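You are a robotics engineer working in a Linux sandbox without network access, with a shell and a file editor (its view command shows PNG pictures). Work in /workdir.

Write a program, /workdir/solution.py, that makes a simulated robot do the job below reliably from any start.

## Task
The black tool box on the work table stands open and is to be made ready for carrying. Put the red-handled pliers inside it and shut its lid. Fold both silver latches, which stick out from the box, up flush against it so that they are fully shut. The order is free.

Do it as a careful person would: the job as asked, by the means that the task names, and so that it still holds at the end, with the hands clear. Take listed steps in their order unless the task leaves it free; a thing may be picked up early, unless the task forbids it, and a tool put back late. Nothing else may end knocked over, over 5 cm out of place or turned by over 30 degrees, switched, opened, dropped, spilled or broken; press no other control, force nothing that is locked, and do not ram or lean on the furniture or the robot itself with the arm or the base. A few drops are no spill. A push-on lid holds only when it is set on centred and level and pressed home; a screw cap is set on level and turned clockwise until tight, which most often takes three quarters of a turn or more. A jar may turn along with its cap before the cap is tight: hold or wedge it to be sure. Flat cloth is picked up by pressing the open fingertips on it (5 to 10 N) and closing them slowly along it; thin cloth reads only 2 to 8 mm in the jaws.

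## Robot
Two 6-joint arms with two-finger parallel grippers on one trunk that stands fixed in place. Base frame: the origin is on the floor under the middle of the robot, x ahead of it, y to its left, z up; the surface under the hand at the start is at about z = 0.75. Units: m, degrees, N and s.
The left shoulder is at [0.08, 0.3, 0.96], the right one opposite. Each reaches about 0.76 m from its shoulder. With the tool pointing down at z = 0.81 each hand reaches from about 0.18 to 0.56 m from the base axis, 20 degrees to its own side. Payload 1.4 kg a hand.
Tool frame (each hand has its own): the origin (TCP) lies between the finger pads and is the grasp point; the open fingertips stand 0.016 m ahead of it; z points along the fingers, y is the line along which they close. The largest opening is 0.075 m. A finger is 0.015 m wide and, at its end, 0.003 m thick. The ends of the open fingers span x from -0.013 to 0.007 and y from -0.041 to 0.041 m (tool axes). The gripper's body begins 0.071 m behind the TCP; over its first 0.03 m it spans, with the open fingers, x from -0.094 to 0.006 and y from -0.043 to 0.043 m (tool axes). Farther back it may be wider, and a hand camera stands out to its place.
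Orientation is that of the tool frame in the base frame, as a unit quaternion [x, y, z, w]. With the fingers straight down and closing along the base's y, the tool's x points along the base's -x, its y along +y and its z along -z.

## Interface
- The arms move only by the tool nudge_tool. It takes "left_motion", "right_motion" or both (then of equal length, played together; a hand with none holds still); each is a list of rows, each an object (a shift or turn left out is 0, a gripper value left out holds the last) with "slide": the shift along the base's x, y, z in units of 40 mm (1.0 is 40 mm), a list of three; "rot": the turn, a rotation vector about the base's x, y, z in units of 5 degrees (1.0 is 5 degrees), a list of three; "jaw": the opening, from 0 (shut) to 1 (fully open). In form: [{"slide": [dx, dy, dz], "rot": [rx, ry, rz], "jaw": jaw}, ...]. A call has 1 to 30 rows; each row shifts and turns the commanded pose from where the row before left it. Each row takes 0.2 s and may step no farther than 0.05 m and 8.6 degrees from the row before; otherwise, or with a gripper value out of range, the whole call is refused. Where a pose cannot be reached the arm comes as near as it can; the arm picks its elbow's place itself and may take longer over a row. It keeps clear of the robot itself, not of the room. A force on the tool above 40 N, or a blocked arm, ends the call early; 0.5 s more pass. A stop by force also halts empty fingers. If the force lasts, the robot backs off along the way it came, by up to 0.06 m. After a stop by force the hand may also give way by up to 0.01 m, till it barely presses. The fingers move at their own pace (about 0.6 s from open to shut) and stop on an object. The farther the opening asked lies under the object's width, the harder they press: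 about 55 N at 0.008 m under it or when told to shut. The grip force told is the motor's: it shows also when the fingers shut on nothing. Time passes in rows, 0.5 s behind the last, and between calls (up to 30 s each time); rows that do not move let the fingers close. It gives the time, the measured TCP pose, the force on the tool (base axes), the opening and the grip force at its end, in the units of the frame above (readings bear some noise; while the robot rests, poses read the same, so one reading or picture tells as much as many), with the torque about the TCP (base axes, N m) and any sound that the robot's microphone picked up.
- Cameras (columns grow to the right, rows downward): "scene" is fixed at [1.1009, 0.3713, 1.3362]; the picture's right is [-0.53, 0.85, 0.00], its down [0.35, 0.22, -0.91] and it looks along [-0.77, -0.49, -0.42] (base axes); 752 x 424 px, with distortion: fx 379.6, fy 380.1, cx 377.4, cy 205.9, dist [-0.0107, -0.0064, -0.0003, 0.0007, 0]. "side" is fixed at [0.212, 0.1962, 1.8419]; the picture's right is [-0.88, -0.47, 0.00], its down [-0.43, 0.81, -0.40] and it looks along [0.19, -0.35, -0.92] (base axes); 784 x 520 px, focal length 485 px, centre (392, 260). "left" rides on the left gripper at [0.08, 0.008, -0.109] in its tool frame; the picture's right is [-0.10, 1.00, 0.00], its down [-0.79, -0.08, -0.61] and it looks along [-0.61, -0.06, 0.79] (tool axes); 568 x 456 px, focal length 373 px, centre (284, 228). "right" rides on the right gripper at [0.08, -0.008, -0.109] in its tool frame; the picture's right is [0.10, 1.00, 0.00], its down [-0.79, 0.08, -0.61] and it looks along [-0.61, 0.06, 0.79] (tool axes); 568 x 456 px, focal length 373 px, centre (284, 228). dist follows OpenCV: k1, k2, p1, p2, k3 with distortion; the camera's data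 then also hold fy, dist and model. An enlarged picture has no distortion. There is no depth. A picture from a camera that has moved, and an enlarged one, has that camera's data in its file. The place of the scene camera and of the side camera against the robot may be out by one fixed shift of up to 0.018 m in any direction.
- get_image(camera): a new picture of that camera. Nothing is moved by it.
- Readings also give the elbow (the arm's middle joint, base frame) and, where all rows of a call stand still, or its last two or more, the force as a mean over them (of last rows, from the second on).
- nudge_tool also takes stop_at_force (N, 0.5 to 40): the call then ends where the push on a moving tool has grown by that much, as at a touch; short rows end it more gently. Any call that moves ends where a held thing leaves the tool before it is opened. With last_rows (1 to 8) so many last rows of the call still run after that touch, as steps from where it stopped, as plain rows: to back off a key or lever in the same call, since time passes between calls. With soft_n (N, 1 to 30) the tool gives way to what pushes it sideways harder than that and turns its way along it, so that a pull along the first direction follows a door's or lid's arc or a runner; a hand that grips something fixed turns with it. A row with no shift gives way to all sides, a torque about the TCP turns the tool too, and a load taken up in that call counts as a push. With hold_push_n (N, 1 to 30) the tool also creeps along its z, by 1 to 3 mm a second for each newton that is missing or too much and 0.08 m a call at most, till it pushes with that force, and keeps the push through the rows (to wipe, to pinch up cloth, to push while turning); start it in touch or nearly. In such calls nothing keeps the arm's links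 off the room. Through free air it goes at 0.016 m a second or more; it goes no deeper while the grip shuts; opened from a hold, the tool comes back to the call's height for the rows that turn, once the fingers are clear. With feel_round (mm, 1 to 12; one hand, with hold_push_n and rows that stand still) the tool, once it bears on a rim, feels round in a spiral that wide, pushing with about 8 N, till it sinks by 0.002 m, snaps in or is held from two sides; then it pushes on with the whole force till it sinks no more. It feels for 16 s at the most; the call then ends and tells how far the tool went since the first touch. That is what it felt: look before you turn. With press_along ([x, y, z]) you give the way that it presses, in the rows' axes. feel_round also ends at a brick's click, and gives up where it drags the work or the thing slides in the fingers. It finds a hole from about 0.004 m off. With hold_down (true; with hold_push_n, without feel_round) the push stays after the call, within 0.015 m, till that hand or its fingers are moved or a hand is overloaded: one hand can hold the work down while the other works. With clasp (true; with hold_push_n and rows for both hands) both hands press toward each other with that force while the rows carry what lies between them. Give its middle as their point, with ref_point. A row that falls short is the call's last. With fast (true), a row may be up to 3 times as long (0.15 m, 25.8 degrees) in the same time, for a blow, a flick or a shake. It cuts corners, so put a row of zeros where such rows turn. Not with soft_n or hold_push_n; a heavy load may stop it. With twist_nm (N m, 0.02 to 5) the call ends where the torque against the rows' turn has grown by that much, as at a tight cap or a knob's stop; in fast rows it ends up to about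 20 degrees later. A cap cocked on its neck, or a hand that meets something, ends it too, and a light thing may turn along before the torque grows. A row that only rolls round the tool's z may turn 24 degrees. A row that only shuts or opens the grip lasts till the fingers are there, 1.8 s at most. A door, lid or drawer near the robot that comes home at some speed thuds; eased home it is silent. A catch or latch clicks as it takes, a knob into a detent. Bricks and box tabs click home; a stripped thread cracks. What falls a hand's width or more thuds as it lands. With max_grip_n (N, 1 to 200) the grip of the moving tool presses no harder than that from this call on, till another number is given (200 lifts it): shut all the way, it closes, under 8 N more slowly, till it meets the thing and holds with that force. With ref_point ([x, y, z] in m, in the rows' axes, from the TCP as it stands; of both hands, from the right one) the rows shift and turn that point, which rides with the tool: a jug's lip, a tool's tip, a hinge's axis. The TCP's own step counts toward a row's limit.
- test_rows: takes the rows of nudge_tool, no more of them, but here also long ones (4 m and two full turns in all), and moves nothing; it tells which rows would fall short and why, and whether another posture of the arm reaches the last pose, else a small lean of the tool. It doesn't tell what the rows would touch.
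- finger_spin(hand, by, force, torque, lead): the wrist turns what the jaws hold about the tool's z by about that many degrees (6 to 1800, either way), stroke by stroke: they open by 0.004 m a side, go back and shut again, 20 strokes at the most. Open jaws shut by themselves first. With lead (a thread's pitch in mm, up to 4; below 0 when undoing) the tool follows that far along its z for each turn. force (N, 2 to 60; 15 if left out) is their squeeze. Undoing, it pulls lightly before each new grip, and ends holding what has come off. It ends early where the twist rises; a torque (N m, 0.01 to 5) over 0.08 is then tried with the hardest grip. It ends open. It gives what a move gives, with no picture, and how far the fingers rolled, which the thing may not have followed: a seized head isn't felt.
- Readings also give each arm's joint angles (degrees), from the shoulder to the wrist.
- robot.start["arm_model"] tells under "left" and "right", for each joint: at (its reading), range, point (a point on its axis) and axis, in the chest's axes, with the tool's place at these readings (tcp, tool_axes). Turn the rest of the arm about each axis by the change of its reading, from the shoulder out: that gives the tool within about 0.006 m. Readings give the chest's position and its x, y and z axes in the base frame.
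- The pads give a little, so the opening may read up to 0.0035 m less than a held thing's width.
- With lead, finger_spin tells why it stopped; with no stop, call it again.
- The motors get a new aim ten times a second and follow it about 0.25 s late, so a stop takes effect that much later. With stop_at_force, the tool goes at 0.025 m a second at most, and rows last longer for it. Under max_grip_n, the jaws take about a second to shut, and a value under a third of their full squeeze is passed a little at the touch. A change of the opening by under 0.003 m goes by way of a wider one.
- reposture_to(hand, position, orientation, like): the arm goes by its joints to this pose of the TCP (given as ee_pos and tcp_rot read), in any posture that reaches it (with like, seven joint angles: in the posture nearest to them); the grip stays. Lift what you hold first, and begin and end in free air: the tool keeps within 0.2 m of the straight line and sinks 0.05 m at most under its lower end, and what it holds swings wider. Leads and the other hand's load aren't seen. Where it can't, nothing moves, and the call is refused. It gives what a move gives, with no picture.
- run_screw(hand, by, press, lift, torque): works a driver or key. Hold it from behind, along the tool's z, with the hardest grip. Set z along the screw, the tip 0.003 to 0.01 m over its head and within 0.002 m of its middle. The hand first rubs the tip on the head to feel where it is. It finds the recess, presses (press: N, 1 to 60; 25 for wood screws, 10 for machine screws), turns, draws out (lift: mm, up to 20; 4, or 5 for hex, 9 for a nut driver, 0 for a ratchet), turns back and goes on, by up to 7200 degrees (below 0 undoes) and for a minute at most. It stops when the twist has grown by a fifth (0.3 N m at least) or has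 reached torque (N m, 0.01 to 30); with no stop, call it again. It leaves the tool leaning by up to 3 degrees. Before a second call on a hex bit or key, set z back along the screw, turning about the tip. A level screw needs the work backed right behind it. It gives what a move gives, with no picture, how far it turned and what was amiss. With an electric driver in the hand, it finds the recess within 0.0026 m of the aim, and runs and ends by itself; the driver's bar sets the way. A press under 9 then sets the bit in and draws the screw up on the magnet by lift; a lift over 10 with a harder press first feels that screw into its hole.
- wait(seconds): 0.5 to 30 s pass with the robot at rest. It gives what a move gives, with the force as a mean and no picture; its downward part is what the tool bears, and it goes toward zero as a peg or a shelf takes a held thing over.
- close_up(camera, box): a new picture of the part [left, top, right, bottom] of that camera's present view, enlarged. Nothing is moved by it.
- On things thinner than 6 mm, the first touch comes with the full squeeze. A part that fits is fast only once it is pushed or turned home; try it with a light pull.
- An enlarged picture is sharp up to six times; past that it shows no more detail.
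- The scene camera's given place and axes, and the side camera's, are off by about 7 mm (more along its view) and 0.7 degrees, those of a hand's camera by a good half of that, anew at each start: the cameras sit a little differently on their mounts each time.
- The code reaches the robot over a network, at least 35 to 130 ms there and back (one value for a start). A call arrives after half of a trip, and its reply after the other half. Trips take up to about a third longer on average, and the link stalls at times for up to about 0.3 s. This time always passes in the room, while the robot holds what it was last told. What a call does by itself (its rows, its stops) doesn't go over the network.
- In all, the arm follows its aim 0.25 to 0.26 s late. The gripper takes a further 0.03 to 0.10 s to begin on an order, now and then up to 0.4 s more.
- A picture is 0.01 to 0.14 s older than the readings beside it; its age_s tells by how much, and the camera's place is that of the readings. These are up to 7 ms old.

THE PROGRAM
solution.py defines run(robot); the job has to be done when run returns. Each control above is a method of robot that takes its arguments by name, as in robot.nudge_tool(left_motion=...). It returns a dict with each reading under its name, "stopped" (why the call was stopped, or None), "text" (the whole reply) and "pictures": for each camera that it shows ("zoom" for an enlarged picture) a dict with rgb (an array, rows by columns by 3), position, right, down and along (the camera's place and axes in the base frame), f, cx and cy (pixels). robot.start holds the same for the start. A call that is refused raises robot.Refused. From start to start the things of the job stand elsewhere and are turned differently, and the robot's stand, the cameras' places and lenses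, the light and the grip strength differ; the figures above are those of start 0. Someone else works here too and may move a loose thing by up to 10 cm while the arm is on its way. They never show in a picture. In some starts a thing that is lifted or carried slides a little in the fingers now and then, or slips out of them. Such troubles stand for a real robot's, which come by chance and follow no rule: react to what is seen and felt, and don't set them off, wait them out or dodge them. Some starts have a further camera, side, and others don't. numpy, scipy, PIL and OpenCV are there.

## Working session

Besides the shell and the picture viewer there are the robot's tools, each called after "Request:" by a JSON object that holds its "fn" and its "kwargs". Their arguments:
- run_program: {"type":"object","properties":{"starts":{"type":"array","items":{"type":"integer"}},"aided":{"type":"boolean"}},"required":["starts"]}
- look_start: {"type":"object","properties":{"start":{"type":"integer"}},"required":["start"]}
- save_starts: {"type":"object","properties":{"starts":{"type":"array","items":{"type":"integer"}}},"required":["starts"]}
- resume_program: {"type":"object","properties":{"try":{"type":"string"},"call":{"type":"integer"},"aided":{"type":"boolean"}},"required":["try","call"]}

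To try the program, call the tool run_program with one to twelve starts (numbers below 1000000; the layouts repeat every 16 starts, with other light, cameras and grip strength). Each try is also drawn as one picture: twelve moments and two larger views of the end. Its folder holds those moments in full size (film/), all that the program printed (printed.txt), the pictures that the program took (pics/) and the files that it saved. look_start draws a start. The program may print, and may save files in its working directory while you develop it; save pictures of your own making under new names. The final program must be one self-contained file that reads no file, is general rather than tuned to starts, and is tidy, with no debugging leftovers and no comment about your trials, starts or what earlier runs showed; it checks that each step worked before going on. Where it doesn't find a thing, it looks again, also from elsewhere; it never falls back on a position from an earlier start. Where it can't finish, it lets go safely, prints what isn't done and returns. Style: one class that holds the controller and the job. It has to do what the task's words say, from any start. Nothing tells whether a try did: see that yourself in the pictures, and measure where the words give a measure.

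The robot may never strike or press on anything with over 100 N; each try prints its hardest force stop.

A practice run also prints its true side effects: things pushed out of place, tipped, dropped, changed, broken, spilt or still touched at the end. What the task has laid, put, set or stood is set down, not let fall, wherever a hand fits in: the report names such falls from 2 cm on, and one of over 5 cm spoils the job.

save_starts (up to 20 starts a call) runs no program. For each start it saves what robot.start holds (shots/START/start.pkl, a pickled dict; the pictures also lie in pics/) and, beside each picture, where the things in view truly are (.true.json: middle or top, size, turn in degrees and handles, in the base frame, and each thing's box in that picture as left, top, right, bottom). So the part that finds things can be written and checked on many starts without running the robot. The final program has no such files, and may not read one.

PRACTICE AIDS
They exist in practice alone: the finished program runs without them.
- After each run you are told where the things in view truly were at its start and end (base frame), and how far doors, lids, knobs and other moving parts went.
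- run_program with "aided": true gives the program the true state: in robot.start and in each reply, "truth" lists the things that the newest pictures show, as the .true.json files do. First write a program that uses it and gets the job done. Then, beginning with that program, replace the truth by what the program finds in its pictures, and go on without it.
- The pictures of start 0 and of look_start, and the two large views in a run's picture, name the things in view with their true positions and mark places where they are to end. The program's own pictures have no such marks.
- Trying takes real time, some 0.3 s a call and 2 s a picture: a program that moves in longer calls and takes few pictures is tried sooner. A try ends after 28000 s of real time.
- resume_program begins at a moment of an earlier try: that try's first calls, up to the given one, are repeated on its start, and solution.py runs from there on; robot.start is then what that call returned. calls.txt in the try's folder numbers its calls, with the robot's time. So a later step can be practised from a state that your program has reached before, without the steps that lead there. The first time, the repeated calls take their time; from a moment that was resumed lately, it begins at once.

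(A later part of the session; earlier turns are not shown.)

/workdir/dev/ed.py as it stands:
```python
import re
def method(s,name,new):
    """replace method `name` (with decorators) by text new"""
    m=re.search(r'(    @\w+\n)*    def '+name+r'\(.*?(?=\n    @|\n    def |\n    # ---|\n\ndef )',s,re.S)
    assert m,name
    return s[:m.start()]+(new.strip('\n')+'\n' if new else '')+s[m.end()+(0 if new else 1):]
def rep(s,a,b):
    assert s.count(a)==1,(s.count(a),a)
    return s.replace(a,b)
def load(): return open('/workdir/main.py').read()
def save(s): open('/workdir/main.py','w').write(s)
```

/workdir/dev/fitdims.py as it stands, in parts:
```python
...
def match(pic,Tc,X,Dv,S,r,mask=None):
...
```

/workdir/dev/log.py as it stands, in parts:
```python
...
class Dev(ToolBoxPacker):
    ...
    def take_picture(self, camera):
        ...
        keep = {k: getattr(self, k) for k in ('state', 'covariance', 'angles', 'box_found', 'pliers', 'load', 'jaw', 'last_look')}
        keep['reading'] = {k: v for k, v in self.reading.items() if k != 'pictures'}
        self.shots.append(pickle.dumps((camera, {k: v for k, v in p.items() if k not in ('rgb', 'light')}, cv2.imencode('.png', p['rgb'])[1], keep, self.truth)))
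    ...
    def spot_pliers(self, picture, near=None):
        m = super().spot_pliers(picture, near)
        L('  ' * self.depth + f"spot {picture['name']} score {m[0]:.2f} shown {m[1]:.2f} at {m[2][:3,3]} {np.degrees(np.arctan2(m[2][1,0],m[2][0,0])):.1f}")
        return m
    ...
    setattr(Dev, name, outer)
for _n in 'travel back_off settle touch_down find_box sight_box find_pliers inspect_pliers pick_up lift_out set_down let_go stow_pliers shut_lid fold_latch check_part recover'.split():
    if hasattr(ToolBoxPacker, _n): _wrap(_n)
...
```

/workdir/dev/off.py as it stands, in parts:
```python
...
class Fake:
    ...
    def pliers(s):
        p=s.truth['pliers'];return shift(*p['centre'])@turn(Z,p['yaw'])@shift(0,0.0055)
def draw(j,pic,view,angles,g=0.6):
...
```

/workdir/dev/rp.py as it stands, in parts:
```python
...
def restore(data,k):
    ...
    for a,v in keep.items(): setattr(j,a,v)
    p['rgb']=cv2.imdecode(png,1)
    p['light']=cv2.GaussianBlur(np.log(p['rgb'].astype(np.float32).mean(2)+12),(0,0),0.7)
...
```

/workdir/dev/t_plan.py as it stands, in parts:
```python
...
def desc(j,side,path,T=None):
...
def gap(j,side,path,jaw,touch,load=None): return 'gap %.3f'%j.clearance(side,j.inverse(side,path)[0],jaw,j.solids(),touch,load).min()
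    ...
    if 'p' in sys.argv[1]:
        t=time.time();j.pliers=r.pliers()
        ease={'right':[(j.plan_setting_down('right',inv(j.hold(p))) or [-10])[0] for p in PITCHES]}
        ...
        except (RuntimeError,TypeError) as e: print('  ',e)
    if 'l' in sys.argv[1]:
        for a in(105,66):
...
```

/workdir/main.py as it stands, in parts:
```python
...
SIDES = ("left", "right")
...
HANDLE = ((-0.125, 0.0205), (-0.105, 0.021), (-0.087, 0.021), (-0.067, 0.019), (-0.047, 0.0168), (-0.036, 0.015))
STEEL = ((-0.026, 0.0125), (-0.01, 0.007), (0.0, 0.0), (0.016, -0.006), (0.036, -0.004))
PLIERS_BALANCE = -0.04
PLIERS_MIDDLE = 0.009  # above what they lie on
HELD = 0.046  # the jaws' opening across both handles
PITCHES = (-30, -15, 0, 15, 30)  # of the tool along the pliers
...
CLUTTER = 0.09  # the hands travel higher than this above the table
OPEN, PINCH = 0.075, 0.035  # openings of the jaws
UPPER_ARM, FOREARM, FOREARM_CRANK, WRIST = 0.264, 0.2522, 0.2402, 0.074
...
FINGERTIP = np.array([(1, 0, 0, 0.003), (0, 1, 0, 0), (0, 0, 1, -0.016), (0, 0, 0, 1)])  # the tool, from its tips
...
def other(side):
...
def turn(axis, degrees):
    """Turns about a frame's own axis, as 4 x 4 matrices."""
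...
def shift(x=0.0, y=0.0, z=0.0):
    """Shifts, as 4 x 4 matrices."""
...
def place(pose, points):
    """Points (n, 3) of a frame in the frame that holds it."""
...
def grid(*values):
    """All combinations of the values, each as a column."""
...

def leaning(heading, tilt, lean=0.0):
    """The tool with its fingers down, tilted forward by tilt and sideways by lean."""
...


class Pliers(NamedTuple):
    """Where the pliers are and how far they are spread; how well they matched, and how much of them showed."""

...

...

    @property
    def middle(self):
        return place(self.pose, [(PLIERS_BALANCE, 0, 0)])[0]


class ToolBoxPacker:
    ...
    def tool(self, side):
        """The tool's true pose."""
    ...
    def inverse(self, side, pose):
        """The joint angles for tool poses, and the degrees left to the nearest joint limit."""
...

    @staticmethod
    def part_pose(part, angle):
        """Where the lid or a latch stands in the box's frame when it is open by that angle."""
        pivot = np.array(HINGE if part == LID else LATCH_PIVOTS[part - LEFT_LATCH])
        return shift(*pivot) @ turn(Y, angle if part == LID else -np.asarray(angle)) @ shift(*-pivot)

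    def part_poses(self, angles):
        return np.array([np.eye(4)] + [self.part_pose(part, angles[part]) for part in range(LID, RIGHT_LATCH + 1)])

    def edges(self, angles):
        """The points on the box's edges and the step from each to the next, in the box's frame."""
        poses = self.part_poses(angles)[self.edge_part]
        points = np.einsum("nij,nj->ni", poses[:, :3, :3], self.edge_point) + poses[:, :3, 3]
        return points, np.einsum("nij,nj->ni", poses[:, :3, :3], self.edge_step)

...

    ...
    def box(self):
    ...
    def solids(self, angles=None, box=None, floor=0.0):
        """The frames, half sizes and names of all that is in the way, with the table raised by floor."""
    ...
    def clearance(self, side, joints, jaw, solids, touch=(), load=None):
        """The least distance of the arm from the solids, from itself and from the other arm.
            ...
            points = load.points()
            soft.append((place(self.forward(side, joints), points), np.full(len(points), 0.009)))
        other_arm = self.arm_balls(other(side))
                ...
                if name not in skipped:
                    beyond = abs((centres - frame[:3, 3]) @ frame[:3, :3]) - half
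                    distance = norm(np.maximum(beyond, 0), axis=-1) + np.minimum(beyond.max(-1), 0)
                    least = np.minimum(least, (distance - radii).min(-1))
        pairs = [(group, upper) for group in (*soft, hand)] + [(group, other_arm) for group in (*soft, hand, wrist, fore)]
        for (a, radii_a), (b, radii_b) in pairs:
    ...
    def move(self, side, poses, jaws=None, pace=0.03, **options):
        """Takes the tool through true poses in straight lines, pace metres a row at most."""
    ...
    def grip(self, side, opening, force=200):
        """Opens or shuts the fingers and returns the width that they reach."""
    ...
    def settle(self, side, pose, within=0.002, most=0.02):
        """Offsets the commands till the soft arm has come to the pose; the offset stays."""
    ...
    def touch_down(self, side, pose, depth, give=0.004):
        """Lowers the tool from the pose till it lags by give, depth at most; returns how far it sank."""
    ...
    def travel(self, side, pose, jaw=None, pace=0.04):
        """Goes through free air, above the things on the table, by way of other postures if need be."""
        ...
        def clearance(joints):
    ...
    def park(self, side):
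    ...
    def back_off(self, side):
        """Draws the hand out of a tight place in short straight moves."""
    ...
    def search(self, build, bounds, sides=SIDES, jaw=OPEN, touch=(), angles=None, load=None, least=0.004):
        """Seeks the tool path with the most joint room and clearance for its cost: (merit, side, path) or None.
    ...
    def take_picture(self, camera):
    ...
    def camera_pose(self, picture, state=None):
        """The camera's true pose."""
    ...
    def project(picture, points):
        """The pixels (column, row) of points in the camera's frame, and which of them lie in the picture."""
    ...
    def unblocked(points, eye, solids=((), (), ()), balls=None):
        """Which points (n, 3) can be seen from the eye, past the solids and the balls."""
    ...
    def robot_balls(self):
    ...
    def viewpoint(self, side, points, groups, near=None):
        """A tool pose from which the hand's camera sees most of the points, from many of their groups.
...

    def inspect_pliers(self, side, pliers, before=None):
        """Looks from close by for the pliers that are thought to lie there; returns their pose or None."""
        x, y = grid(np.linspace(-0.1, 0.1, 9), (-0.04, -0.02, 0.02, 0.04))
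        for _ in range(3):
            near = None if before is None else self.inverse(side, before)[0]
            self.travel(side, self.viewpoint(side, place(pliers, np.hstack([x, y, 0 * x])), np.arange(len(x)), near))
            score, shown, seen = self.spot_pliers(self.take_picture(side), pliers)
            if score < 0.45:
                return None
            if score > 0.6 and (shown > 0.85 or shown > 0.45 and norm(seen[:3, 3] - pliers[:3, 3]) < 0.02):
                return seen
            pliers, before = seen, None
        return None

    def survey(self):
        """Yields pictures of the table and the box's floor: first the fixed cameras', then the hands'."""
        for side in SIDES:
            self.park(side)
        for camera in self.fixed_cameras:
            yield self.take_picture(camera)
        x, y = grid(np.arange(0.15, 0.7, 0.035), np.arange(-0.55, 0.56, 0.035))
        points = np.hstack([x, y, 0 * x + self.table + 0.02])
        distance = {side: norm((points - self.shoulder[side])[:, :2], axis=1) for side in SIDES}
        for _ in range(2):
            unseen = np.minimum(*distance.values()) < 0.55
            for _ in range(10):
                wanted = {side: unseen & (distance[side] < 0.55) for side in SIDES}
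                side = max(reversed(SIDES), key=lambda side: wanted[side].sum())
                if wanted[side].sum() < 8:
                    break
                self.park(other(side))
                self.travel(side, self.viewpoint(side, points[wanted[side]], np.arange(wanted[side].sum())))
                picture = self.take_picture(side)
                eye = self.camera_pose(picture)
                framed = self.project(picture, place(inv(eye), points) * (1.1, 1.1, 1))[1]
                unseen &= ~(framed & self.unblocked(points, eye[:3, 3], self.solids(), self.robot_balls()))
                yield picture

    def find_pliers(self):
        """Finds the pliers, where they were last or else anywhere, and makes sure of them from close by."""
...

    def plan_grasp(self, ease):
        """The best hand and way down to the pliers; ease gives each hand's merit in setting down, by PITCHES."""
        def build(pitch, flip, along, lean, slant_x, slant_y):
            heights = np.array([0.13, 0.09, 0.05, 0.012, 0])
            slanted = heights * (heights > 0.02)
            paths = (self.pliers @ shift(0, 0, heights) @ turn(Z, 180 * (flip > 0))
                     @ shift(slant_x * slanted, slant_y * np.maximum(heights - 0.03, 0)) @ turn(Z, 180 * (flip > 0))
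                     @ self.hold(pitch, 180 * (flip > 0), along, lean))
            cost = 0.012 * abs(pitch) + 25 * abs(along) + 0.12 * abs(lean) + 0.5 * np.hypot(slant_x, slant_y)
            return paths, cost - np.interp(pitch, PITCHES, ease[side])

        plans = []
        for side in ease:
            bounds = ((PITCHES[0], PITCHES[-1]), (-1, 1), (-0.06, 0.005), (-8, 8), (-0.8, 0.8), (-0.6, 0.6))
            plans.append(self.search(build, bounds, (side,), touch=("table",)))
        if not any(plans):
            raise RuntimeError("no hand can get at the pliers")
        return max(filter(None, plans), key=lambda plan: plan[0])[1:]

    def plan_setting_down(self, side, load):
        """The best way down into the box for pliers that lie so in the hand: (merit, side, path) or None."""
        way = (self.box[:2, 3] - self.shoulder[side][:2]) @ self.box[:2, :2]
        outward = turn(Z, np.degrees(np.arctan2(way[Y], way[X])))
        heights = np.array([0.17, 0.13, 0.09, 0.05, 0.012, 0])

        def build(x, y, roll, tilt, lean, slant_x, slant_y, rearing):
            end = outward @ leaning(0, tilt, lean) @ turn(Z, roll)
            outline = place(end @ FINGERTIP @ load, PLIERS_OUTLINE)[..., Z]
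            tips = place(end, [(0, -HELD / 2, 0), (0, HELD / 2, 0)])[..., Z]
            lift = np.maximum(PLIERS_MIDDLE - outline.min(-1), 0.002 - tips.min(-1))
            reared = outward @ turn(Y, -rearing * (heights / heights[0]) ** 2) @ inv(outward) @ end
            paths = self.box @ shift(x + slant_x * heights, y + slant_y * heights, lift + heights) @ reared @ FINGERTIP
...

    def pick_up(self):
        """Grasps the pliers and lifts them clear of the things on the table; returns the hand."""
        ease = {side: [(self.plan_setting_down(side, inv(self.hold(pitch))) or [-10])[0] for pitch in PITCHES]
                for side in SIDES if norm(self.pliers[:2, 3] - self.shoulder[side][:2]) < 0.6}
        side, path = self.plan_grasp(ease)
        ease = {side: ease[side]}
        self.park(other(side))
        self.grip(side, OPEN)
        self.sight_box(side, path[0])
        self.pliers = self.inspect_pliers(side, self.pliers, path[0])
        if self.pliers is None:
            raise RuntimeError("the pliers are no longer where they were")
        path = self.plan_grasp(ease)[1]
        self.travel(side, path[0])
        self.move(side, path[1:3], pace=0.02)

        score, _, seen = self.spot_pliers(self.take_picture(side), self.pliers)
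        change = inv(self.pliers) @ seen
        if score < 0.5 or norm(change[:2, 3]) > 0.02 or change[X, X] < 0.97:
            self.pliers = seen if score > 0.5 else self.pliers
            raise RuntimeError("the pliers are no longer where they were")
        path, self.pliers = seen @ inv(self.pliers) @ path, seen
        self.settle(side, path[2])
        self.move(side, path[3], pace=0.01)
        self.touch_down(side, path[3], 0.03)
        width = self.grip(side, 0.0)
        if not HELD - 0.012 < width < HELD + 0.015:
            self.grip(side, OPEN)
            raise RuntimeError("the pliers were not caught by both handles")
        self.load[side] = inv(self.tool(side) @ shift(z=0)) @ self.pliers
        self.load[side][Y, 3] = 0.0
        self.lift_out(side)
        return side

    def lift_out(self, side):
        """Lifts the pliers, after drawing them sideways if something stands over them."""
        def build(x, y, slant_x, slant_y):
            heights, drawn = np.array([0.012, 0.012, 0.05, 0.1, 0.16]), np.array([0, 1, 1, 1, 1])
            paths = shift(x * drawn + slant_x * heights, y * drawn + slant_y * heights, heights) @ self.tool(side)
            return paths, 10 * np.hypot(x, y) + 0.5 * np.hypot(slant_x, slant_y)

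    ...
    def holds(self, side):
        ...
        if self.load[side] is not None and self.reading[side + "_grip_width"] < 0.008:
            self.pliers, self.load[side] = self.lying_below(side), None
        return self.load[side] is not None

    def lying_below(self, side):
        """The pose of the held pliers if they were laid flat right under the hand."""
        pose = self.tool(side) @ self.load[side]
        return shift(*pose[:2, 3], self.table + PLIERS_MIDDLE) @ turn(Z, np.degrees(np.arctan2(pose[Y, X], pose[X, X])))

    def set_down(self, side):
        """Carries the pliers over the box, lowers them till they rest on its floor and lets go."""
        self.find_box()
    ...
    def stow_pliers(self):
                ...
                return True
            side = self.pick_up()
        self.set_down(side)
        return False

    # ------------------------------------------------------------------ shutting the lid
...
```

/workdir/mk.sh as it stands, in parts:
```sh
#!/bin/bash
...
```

View /workdir/start0/pics/000_side.png

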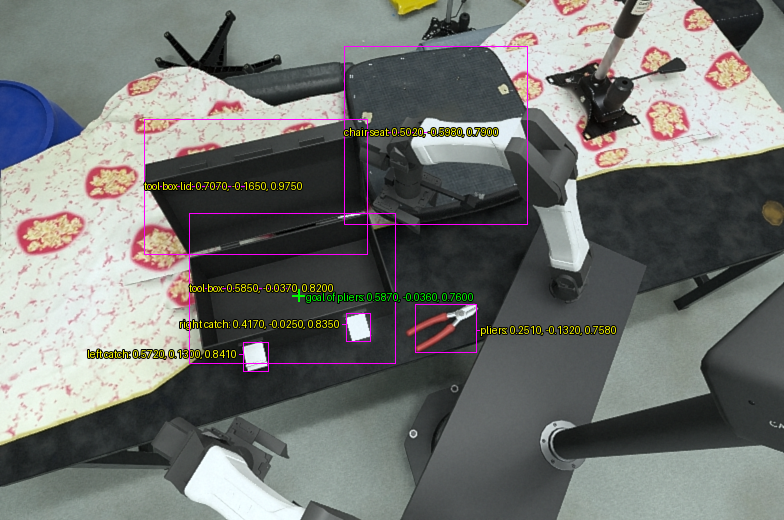

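View /workdir/start0/pics/000_scene.png

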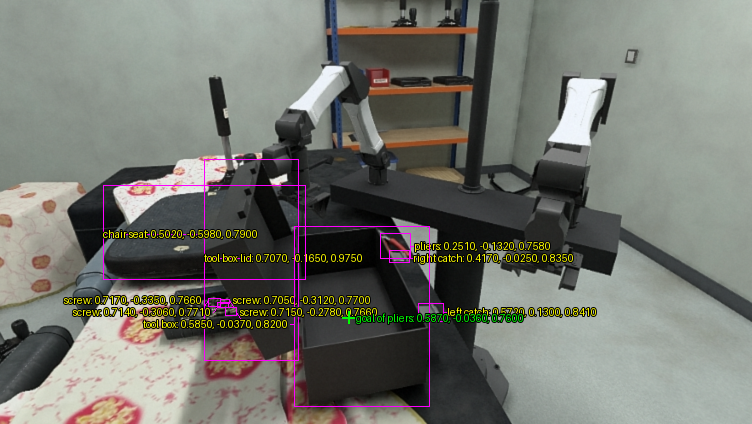

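```bash
cd /workdir/dev && cat > e4.py <<'EOF'
from ed import *
s=load()
s=rep(s,'''    @property
    def middle(self):
        return place(self.pose, [(PLIERS_BALANCE, 0, 0)])[0]
''','''    def width(self, along):
        """Across both halves, at that place along them."""
        x, y = np.transpose(HANDLE + STEEL)
        return 2 * (np.interp(along, x, abs(y)) + abs(along) * np.tan(np.radians(self.spread / 2))) + 0.012

    def moved(self, change):
        return self._replace(pose=change @ self.pose)

    @property
    def middle(self):
        return place(self.pose, [(PLIERS_BALANCE, 0, 0)])[0]

    @property
    def likely(self):
        return self.score > 0.6 and self.shown > 0.2
''')
s=rep(s,"OPEN, PINCH = 0.075, 0.035","OPEN, PINCH = 0.075, 0.038")
s=rep(s,'''def leaning(''','''def distances(points, frame, half):
    """From points to a cuboid; below zero inside it."""
    beyond = abs((points - frame[:3, 3]) @ frame[:3, :3]) - half
    return norm(np.maximum(beyond, 0), axis=-1) + np.minimum(beyond.max(-1), 0)


def leaning(''')
s=rep(s,'''                    beyond = abs((centres - frame[:3, 3]) @ frame[:3, :3]) - half
                    distance = norm(np.maximum(beyond, 0), axis=-1) + np.minimum(beyond.max(-1), 0)
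                    least = np.minimum(least, (distance - radii).min(-1))
''','''                    least = np.minimum(least, (distances(centres, frame, half) - radii).min(-1))
''')
s=rep(s,"np.full(len(points), 0.009)))","np.full(len(points), 0.014)))")
s=method(s,'inspect_pliers','''
    def inspect_pliers(self, side, pliers, before=None):
        """Looks from close by for the pliers that are thought to lie there; returns them or None."""
        x, y = grid(np.linspace(-0.14, 0.06, 9), (-0.04, -0.02, 0.02, 0.04))
        for _ in range(3):
            near = None if before is None else self.inverse(side, before)[0]
            self.travel(side, self.viewpoint(side, place(pliers.pose, np.hstack([x, y, 0 * x])), np.arange(len(x)), near))
            picture = self.take_picture(side)
            self.observe(picture)
            seen = self.spot_pliers(picture, pliers)
            if not seen.likely:
                return None
            if seen.shown > 0.85 or seen.shown > 0.4 and norm(seen.middle - pliers.middle) < 0.02:
                return seen
            pliers, before = seen, None
        return None
''')
s=method(s,'survey','''
    def survey(self):
        """Yields pictures of the table and the box's floor: first the fixed cameras', then the hands'."""
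        for side in SIDES:
            self.park(side)
        for camera in self.fixed_cameras:
            yield self.take_picture(camera)
        x, y = grid(np.arange(0.12, 0.7, 0.035), np.arange(-0.55, 0.56, 0.035))
        points = np.hstack([x, y, 0 * x + self.table + 0.02])
        distance = {side: norm((points - self.shoulder[side])[:, :2], axis=1) for side in SIDES}
        unseen = np.ones(len(points), bool)
        for _ in range(10):
            wanted = {side: unseen & (distance[side] < 0.55) & (distance[side] < distance[other(side)] + 0.1) for side in SIDES}
            side = max(reversed(SIDES), key=lambda side: wanted[side].sum())
            if wanted[side].sum() < 6:
                return
            self.park(other(side))
            self.travel(side, self.viewpoint(side, points[wanted[side]], np.arange(wanted[side].sum())))
            picture = self.take_picture(side)
            self.observe(picture)
            eye = self.camera_pose(picture)
            framed = self.project(picture, place(inv(eye), points) * (1.1, 1.1, 1))[1]
            unseen &= ~(framed & self.unblocked(points, eye[:3, 3], self.solids(), self.robot_balls()))
            yield picture
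''')
s=method(s,'find_pliers','''
    def nearer_hand(self, pliers):
        return min(SIDES, key=lambda side: norm((pliers.middle - self.shoulder[side])[:2]))

    def find_pliers(self):
        """Finds the pliers, where they were last or else anywhere, and makes sure of them from close by."""
        def guesses():
            if self.pliers:
                yield self.pliers
            yield from (match for match in map(self.spot_pliers, self.survey()) if match.likely)

        for guess in guesses():
            side = self.nearer_hand(guess)
            if norm((guess.middle - self.shoulder[side])[:2]) < 0.65:
                self.park(other(side))
                self.pliers = self.inspect_pliers(side, guess)
                if self.pliers:
                    return
        raise RuntimeError("the pliers were not found")
''')
s=method(s,'hold','''
    @staticmethod
    def hold(pitch, lean=0.0, jaw=OPEN):
        """The tool over a point of the pliers, facing their jaws, with its fingertips level with their underside."""
        lift = 0.01 * abs(np.sin(np.radians(pitch))) + jaw / 2 * abs(np.sin(np.radians(lean))) - PLIERS_MIDDLE
        return shift(z=lift) @ leaning(0, pitch, lean) @ FINGERTIP

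    @staticmethod
    def descent(spot, hold, slant_x, slant_y):
        """The way down to a hold at a spot."""
        heights = np.array([0.13, 0.09, 0.05, 0.012, 0])
        return spot @ shift(slant_x * heights * (heights > 0.02), slant_y * np.maximum(heights - 0.03, 0), heights) @ hold
''')
s=method(s,'plan_grasp','''
    def plan_grasp(self, ease):
        """The best way to a grasp across both halves: (merit, side, path) or None.

        ease gives each hand's merit in setting the pliers down, by PITCHES.
        """
        def build(pitch, flip, along, lean, slant_x, slant_y):
            spot = self.pliers.pose @ shift(along) @ turn(Z, 180 * (flip > 0))
            cost = (0.012 * abs(pitch) + 0.12 * abs(lean) + 0.5 * np.hypot(slant_x, slant_y)
                    + 30 * abs(along - PLIERS_BALANCE) + 150 * np.maximum(self.pliers.width(along - 0.01) - 0.055, 0))
            return self.descent(spot, self.hold(pitch, lean), slant_x, slant_y), cost - np.interp(pitch, PITCHES, ease[side])

        plans = []
        places = [along for along in np.arange(-0.085, -0.01, 0.0025) if self.pliers.width(along - 0.01) < 0.064]
        for side in ease:
            bounds = ((PITCHES[0], PITCHES[-1]), (-1, 1), (min(places), max(places)), (-8, 8), (-0.8, 0.8), (-0.6, 0.6))
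            plans.append(self.search(build, bounds, (side,), touch=("table",)))
        return max(filter(None, plans), key=lambda plan: plan[0], default=None)

    def plan_tugging(self, sides):
        """The best way to pinch the pliers' head or one handle: (merit, side, path) or None."""
        def build(half, along, skew, pitch, flip, lean, slant_x, slant_y):
            half = np.rint(half)
            spot = (self.pliers.pose @ turn(Z, -half * self.pliers.spread / 2)
                    @ shift(np.where(half, -0.09 + 0.025 * along, 0.015 * along), 0.021 * half) @ turn(Z, 180 * (flip > 0) + skew))
            cost = 0.008 * abs(pitch) + 0.03 * abs(lean) + 0.03 * abs(skew) + 0.5 * np.hypot(slant_x, slant_y)
            return self.descent(spot, self.hold(pitch, lean, PINCH), slant_x, slant_y), cost

        bounds = ((-1.49, 1.49), (-1, 1), (-25, 25), (-50, 50), (-1, 1), (-25, 25), (-1, 1), (-1, 1))
        return self.search(build, bounds, sides, PINCH, ("table",))
''')
s=rep(s,"outline = place(end @ FINGERTIP @ load, PLIERS_OUTLINE)[..., Z]","outline = place(end @ FINGERTIP, load.points())[..., Z]")
s=method(s,'pick_up','''
    def pick_up(self):
        """Grasps the pliers and lifts them; returns the hand, or None if it had to tug them into the open first."""
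        ease = {side: [(self.plan_setting_down(side, Pliers(inv(shift(PLIERS_BALANCE) @ self.hold(pitch)))) or [-10])[0]
                       for pitch in PITCHES]
                for side in SIDES if norm((self.pliers.middle - self.shoulder[side])[:2]) < 0.6}
        plan = self.plan_grasp(ease) or self.plan_tugging(ease)
        if not plan:
            raise RuntimeError("no hand can get at the pliers")
        _, side, path = plan
        self.park(other(side))
        self.sight_box(side, path[0])
        self.pliers = self.inspect_pliers(side, self.pliers, path[0])
        if not self.pliers:
            raise RuntimeError("the pliers are no longer where they were")
        grasping = self.plan_grasp({side: ease[side]})
        plan = grasping or self.plan_tugging((side,))
        if not plan:
            raise RuntimeError("the hand cannot get at the pliers")
        width = self.seize(side, plan[2], OPEN if grasping else PINCH)
        if not grasping:
            self.tug(side)
            return None
        load = inv(self.tool(side)) @ self.pliers.pose
        expected = Pliers(load).width(-load[:3, 3] @ load[:3, X])
        if not -0.016 < width - expected < 0.016:
            self.grip(side, OPEN)
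            raise RuntimeError("the pliers were not caught by both halves")
        self.load[side] = Pliers(shift(y=-load[Y, 3]) @ load)
        self.lift_out(side)
        return side

    def seize(self, side, path, jaw):
        """Goes down the path to the pliers, with a last look at them, and shuts the fingers; returns their width."""
        self.travel(side, path[0], jaw)
        self.move(side, path[1:3], pace=0.02)
        before, seen = self.pliers, self.spot_pliers(self.take_picture(side), self.pliers)
        if seen.likely and seen.shown > 0.4:
            self.pliers = seen
        if not seen.likely or norm(self.pliers.points() - before.points(), axis=1).max() > 0.025:
            raise RuntimeError("the pliers are no longer where they were")
        path = self.pliers.pose @ inv(before.pose) @ path
        self.settle(side, path[2])
        self.move(side, path[3], pace=0.01)
        self.touch_down(side, path[3], 0.03)
        return self.grip(side, 0.0)

    def tug(self, side):
        """Slides the pinched pliers toward or away from the box, to where they lie most freely."""
        way = (self.box[:3, 3] - self.pliers.middle) * (1, 1, 0)
        slides = shift(*(np.linspace(-0.06, 0.12, 10)[:, None] * way / norm(way)).T)
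        raised = place(slides, self.pliers.points()) + (0, 0, CLUTTER)
        free = np.min([distances(raised, frame, half) for frame, half, name in zip(*self.solids()) if name != "table"], 0)
        joints, room = self.inverse(side, slides @ self.tool(side))
        fits = (room > 2) & (self.clearance(side, joints, PINCH, self.solids(), ("table",)) > 0.005)
        slide = slides[np.argmax(free.mean(1) + free.min(1) + fits)]
        self.move(side, shift(z=0.003) @ slide @ self.tool(side), pace=0.008)
        self.pliers = self.pliers.moved(slide)
        self.grip(side, PINCH)
        self.back_off(side)
''')
s=method(s,'lying_below','''
    def lying_below(self, side):
        """The held pliers, as they would lie on the table right under the hand."""
        pose = self.tool(side) @ self.load[side].pose
        heading = np.degrees(np.arctan2(pose[Y, X], pose[X, X]))
        return Pliers(shift(*pose[:2, 3], self.table + PLIERS_MIDDLE) @ turn(Z, heading))
''')
s=rep(s,'''            side = self.pick_up()
        self.set_down(side)
''','''            side = self.pick_up()
        if side:
            self.set_down(side)
''')
save(s)
l=open('log.py').read()
l=rep(l,"score {m[0]:.2f} shown {m[1]:.2f} at {m[2][:3,3]} {np.degrees(np.arctan2(m[2][1,0],m[2][0,0])):.1f}","score {m.score:.2f} shown {m.shown:.2f} at {m.middle} {np.degrees(np.arctan2(m.pose[1,0],m.pose[0,0])):.1f} spread {m.spread:.0f}")
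l=rep(l,"pick_up lift_out","pick_up seize tug lift_out aim_at_box")
open('log.py','w').write(l)
o=open('off.py').read()
o=rep(o,"return shift(*p['centre'])@turn(Z,p['yaw'])@shift(0,0.0055)","return Pliers(shift(*p['centre'])@turn(Z,p['yaw'])@shift(0.047,0.0055))")
open('off.py','w').write(o)
t=open('t_plan.py').read()
a=t.index("        t=time.time();j.pliers");b=t.index("    if 'l' in")
t=t[:a]+'''        t=time.time();j.pliers=r.pliers();P=j.pliers.pose
        ease={'right':[(j.plan_setting_down('right',Pliers(inv(shift(PLIERS_BALANCE)@j.hold(p)))) or [-10])[0] for p in PITCHES]}
        print('  ease',np.array(ease['right']),f'{time.time()-t:.1f}s',P[:2,3],np.degrees(np.arctan2(P[1,0],P[0,0])).round())
        try:
            m,side,path=j.plan_grasp(ease);print('  grasp',round(m,2),desc(j,side,path[[0,0,-1,-1,-1]],P),gap(j,side,path,OPEN,('table',)))
            load=Pliers(inv(path[-1])@P)
            p=j.plan_setting_down(side,load);print('  place',round(p[0],2),desc(j,side,p[2][[0,0,-1,-1,-1]],j.box),np.degrees(j.inverse(side,p[2][-1])[0]).round(),'fall',round(load.moved(inv(j.box)@p[2][-1]).middle[2]-0.009,3),gap(j,side,p[2],HELD+.012,('table','floor'),load))
        except (RuntimeError,TypeError) as e: print('  ',e)
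'''+t[b:]
open('t_plan.py','w').write(t)
EOF
python e4.py && python -m pyflakes ../main.py; export OMP_NUM_THREADS=1 OPENBLAS_NUM_THREADS=1; (python t_plan.py p 0 1 2 4 > /tmp/a.txt &  python t_plan.py p 6 7 15 12 > /tmp/b.txt; wait); cat /tmp/a.txt /tmp/b.txt
```

```text
start 0 [ 0.587 -0.036 -0.785]
  ease [0.664 1.159 1.626 2.343 2.445] 9.5s [ 0.23  -0.174] -123.0
  grasp 3.87 right room 27 [-0.04   0.001  0.122] z[ 0.09 -0.   -1.  ] -> [-0.04   0.    -0.008] z[ 0.09 -0.   -1.  ] gap 0.020
  place 1.61 right room 11 [ 0.004 -0.102  0.177] z[ 0.18  0.36 -0.91] -> [ 0.023 -0.084  0.007] z[ 0.07  0.03 -1.  ] [ 26.  71.  39.  66.   2. -55.] fall 0.006 gap 0.015
start 1 [ 0.587  0.034 -0.785]
  ease [0.28  0.643 0.235 1.711 2.259] 9.1s [ 0.238 -0.182] -113.0
  grasp 3.32 right room 33 [-0.058 -0.     0.124] z[-0.26 -0.01 -0.97] -> [-0.058 -0.    -0.006] z[-0.26 -0.01 -0.97] gap 0.018
  place 1.96 right room 15 [-0.054 -0.069  0.189] z[ 0.19  0.55 -0.81] -> [ 0.03  -0.001  0.019] z[ 0.18  0.49 -0.85] [ 33.  70.  43.  34.   4. -36.] fall 0.013 gap 0.020
start 2 [ 0.622  0.07  -0.785]
  ease [-0.277  0.495  0.25   0.014  1.498] 9.2s [ 0.309 -0.189] -129.0
  grasp 3.63 right room 29 [-0.04   0.001  0.126] z[-0.5   0.   -0.87] -> [-0.04  -0.    -0.004] z[-0.5   0.   -0.87] gap 0.049
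  place 2.21 right room 14 [ 0.009 -0.005  0.183] z[ 0.23  0.79 -0.57] -> [0.029 0.003 0.013] z[ 0.21  0.67 -0.72] [ 34.  75.  42.  17.   4. -40.] fall 0.008 gap 0.021
start 4 [ 0.658  0.034 -0.785]
  ease [ 0.088  0.836  0.765 -2.393  0.403] 9.6s [ 0.241 -0.136] -174.0
  grasp 3.2 right room 24 [-0.041  0.002  0.122] z[ 0.13 -0.   -0.99] -> [-0.04  -0.    -0.008] z[ 0.13 -0.   -0.99] gap 0.022
  place 0.22 right room 11 [ 0.015 -0.028  0.19 ] z[ 0.21  0.82 -0.53] -> [-0.012 -0.018  0.02 ] z[ 0.12  0.52 -0.85] [ 25.  71.  48.  28.  -4. 107.] fall 0.017 gap 0.006
start 6 [0.591 0.139 0.   ]
  ease [ 1.336  1.622  1.347 -0.107  1.321] 9.1s [ 0.451 -0.231] 111.0
  grasp 3.92 right room 23 [-0.041  0.001  0.123] z[-0.25  0.   -0.97] -> [-0.041  0.    -0.007] z[-0.25  0.   -0.97] gap 0.054
  place 1.85 right room 12 [ 0.033 -0.053  0.187] z[ 0.66  0.45 -0.6 ] -> [ 0.051 -0.043  0.017] z[ 0.57  0.38 -0.73] [ 30.  76.  44.  15.  -4. 105.] fall 0.013 gap 0.019
start 7 [ 0.552  0.07  -0.785]
  ease [-0.948  0.246 -1.195  1.972  2.419] 8.9s [ 0.184 -0.235] -155.0
  grasp 1.86 right room 16 [-0.041  0.     0.125] z[ 0.38 -0.   -0.93] -> [-0.041  0.    -0.005] z[ 0.38 -0.   -0.93] gap 0.020
  place 1.07 right room 13 [-0.009 -0.037  0.186] z[ 0.02  0.64 -0.77] -> [-0.011 -0.046  0.016] z[ 0.    0.5  -0.87] [ 31.  50.  89.  10.  -7. 105.] fall 0.011 gap 0.007
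start 15 [ 0.622 -0.001 -0.785]
  ease [0.164 0.898 0.574 1.539 2.232] 9.1s [ 0.31  -0.156] -75.0
  grasp 4.35 right room 39 [-0.038 -0.001  0.126] z[-0.5   0.   -0.87] -> [-0.04   0.    -0.004] z[-0.5   0.   -0.87] gap 0.047
  place 2.31 right room 17 [-0.005 -0.002  0.179] z[ 0.07  0.78 -0.63] -> [-0.009 -0.009  0.009] z[-0.    0.56 -0.83] [ 25.  70.  45.  31. -12.   6.] fall 0.003 gap 0.020
start 12 [0.591 0.139 0.   ]
  ease [ 1.336  1.645  1.387 -0.053  1.342] 9.1s [ 0.529 -0.187] 90.0
  grasp 3.94 right room 15 [-0.039  0.002  0.123] z[ 0.24  0.   -0.97] -> [-0.04   0.    -0.007] z[ 0.24  0.   -0.97] gap 0.054
  place 1.71 right room 10 [ 0.025 -0.056  0.187] z[ 0.56  0.53 -0.63] -> [ 0.01  -0.043  0.017] z[ 0.38  0.38 -0.84] [ 30.  76.  38.  34. -10. 107.] fall 0.014 gap 0.020
python3.13: No module named pyflakes
```

```bash
cd /workdir && ./mk.sh False
```

```text
(no output)
```

Request:
{"fn": "run_program", "kwargs": {"starts": [0], "aided": true}}

```text
start 0: the program ran to its end; ended at 46 s after 11 calls; force stops 0; side effects: none; picture: runs/008_start0/film.png
truly, at the start (base frame, m): pliers middle [0.251, -0.132, 0.758], turned -123.0 degrees; tool box top [0.587, -0.036, 0.76], turned -135.0 degrees; tool box lid middle [0.707, -0.165, 0.975], turned to 105.0 degrees (shut 0.0, open 105.0); left catch middle [0.572, 0.13, 0.841], turned to 100.0 degrees (shut 0.0, open 100.0); right catch middle [0.417, -0.025, 0.835], turned to 100.0 degrees (shut 0.0, open 100.0); screw middle [0.502, -0.327, 0.821], turned -135.0 degrees; screw middle [0.684, -0.295, 0.766], turned -90.0 degrees; chair seat middle [0.502, -0.598, 0.79], turned -135.0 degrees; screw middle [0.705, -0.312, 0.77], turned -131.0 degrees; washer middle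 [0.703, -0.286, 0.763], turned -75.0 degrees; screw middle [0.708, -0.287, 0.767], turned 75.0 degrees; screw middle [0.71, -0.266, 0.766], turned 48.0 degrees; tool box middle [0.585, -0.037, 0.82], turned -135.0 degrees; screw middle [0.714, -0.306, 0.771], turned -158.0 degrees; screw middle [0.717, -0.335, 0.766], turned -109.0 degrees; screw middle [0.715, -0.278, 0.766], turned -104.0 degrees
truly, at the end (base frame, m): pliers middle [0.251, -0.132, 0.758], turned -123.0 degrees; tool box top [0.587, -0.036, 0.76], turned -135.0 degrees; tool box lid middle [0.707, -0.165, 0.975], turned to 105.0 degrees (shut 0.0, open 105.0); left catch middle [0.572, 0.13, 0.841], turned to 100.0 degrees (shut 0.0, open 100.0); right catch middle [0.417, -0.025, 0.835], turned to 100.0 degrees (shut 0.0, open 100.0); tool box middle [0.585, -0.037, 0.82], turned -135.0 degrees; cross-head screwdriver middle [0.648, -0.223, 0.764], turned -140.0 degrees; screw middle [0.705, -0.312, 0.77], turned -131.0 degrees; screw middle [0.715, -0.278, 0.766], turned -104.0 degrees
truly, parts that move: tool box lid turns from 0 (shut) to 105 (open) degrees: 105 at the start, 105 to 105 on the way, 105 at the end; left catch turns from 0 (shut) to 100 (open) degrees: 100 at the start, 100 to 100 on the way, 100 at the end; right catch turns from 0 (shut) to 100 (open) degrees: 100 at the start, 100 to 100 on the way, 100 at the end
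elf, *a, **k)
                ~~~~~^^^^^^^^^^^^^^^
  File "solution.py", line 828, in sight_box
    picture = self.take_picture(side)
  File "solution.py", line 1358, in take_picture
    self.shots.append(pickle.dumps((camera, {k: v for k, v in p.items() if k not in ('rgb', 'light')}, cv2.imencode('.png', p['rgb'])[1], keep, self.truth)))
                      ~~~~~~~~~~~~^^^^^^^^^^^^^^^^^^^^^^^^^^^^^^^^^^^^^^^^^^^^^^^^^^^^^^^^^^^^^^^^^^^^^^^^^^^^^^^^^^^^^^^^^^^^^^^^^^^^^^^^^^^^^^^^^^^^^^^^^^
_pickle.PicklingError: Can't pickle <class '<run_path>.Pliers'>: import of module '<run_path>' failed

t 46.0 cpu 28
```

```bash
cd /workdir/dev && python - <<'EOF'
from ed import *
l=open('log.py').read()
l=rep(l,"        keep['reading'] =","        keep['pliers'] = self.pliers and tuple(self.pliers); keep['load'] = {k: v and tuple(v) for k, v in self.load.items()}\n        keep['reading'] =")
open('log.py','w').write(l)
l=open('rp.py').read()
l=rep(l,"    p['rgb']=","    j.pliers=j.pliers and Pliers(*j.pliers);j.load={k:v and Pliers(*v) for k,v in j.load.items()}\n    p['rgb']=")
open('rp.py','w').write(l)
EOF
cd ..; ./mk.sh False
```

```text
(no output)
```

Request:
{"fn": "run_program", "kwargs": {"starts": [0], "aided": true}}

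```text
start 0: the program ran to its end; ended at 219 s after 74 calls; force stops 0; side effects: tool box was pushed out of place; pliers is still touched; pliers/arm is still touched; picture: runs/009_start0/film.png
truly, at the start (base frame, m): pliers middle [0.251, -0.132, 0.758], turned -123.0 degrees; tool box top [0.587, -0.036, 0.76], turned -135.0 degrees; tool box lid middle [0.707, -0.165, 0.975], turned to 105.0 degrees (shut 0.0, open 105.0); left catch middle [0.572, 0.13, 0.841], turned to 100.0 degrees (shut 0.0, open 100.0); right catch middle [0.417, -0.025, 0.835], turned to 100.0 degrees (shut 0.0, open 100.0); screw middle [0.502, -0.327, 0.821], turned -135.0 degrees; screw middle [0.684, -0.295, 0.766], turned -90.0 degrees; chair seat middle [0.502, -0.598, 0.79], turned -135.0 degrees; screw middle [0.705, -0.312, 0.77], turned -131.0 degrees; washer middle [0.703, -0.286, 0.763], turned -75.0 degrees; screw middle [0.708, -0.287, 0.767], turned 75.0 degrees; screw middle [0.71, -0.266, 0.766], turned 48.0 degrees; tool box middle [0.585, -0.037, 0.82], turned -135.0 degrees; screw middle [0.714, -0.306, 0.771], turned -158.0 degrees; screw middle [0.717, -0.335, 0.766], turned -109.0 degrees; screw middle [0.715, -0.278, 0.766], turned -104.0 degrees
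truly, at the end (base frame, m): pliers middle [0.315, -0.465, 0.929], turned 163.0 degrees; tool box top [0.848, -0.015, 0.766], turned 160.0 degrees; tool box lid middle [0.785, -0.196, 0.967], turned to 105.0 degrees (shut 0.0, open 105.0); left catch middle [0.995, 0.061, 0.85], turned to 100.0 degrees (shut 0.0, open 100.0); right catch middle [0.789, 0.137, 0.855], turned to 100.0 degrees (shut 0.0, open 100.0); screw middle [0.502, -0.327, 0.821], turned -135.0 degrees; chair seat middle [0.502, -0.598, 0.79], turned -135.0 degrees; screw middle [0.587, -0.422, 0.821], turned -135.0 degrees; flat screwdriver middle [0.301, -0.785, 0.764], turned -39.0 degrees; screw middle [0.674, -0.51, 0.821], turned -135.0 degrees
truly, parts that move: tool box lid turns from 0 (shut) to 105 (open) degrees: 105 at the start, 105 to 105 on the way, 105 at the end; left catch turns from 0 (shut) to 100 (open) degrees: 100 at the start, 100 to 100 on the way, 100 at the end; right catch turns from 0 (shut) to 100 (open) degrees: 100 at the start, 100 to 100 on the way, 100 at the end
Trying again: the pliers are no longer where they were.
Trying again: the pliers have slipped or the box has moved.
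Trying again: there is no way to set the pliers down in the box.
Trying again: there is no way to set the pliers down in the box.
Trying again: there is no way to set the pliers down in the box.
Trying again: there is no way to set the pliers down in the box.
Trying again: there is no way to set the pliers down in the box.
Trying again: there is no way to set the pliers down in the box.
not done
t 219.1 cpu 145
```

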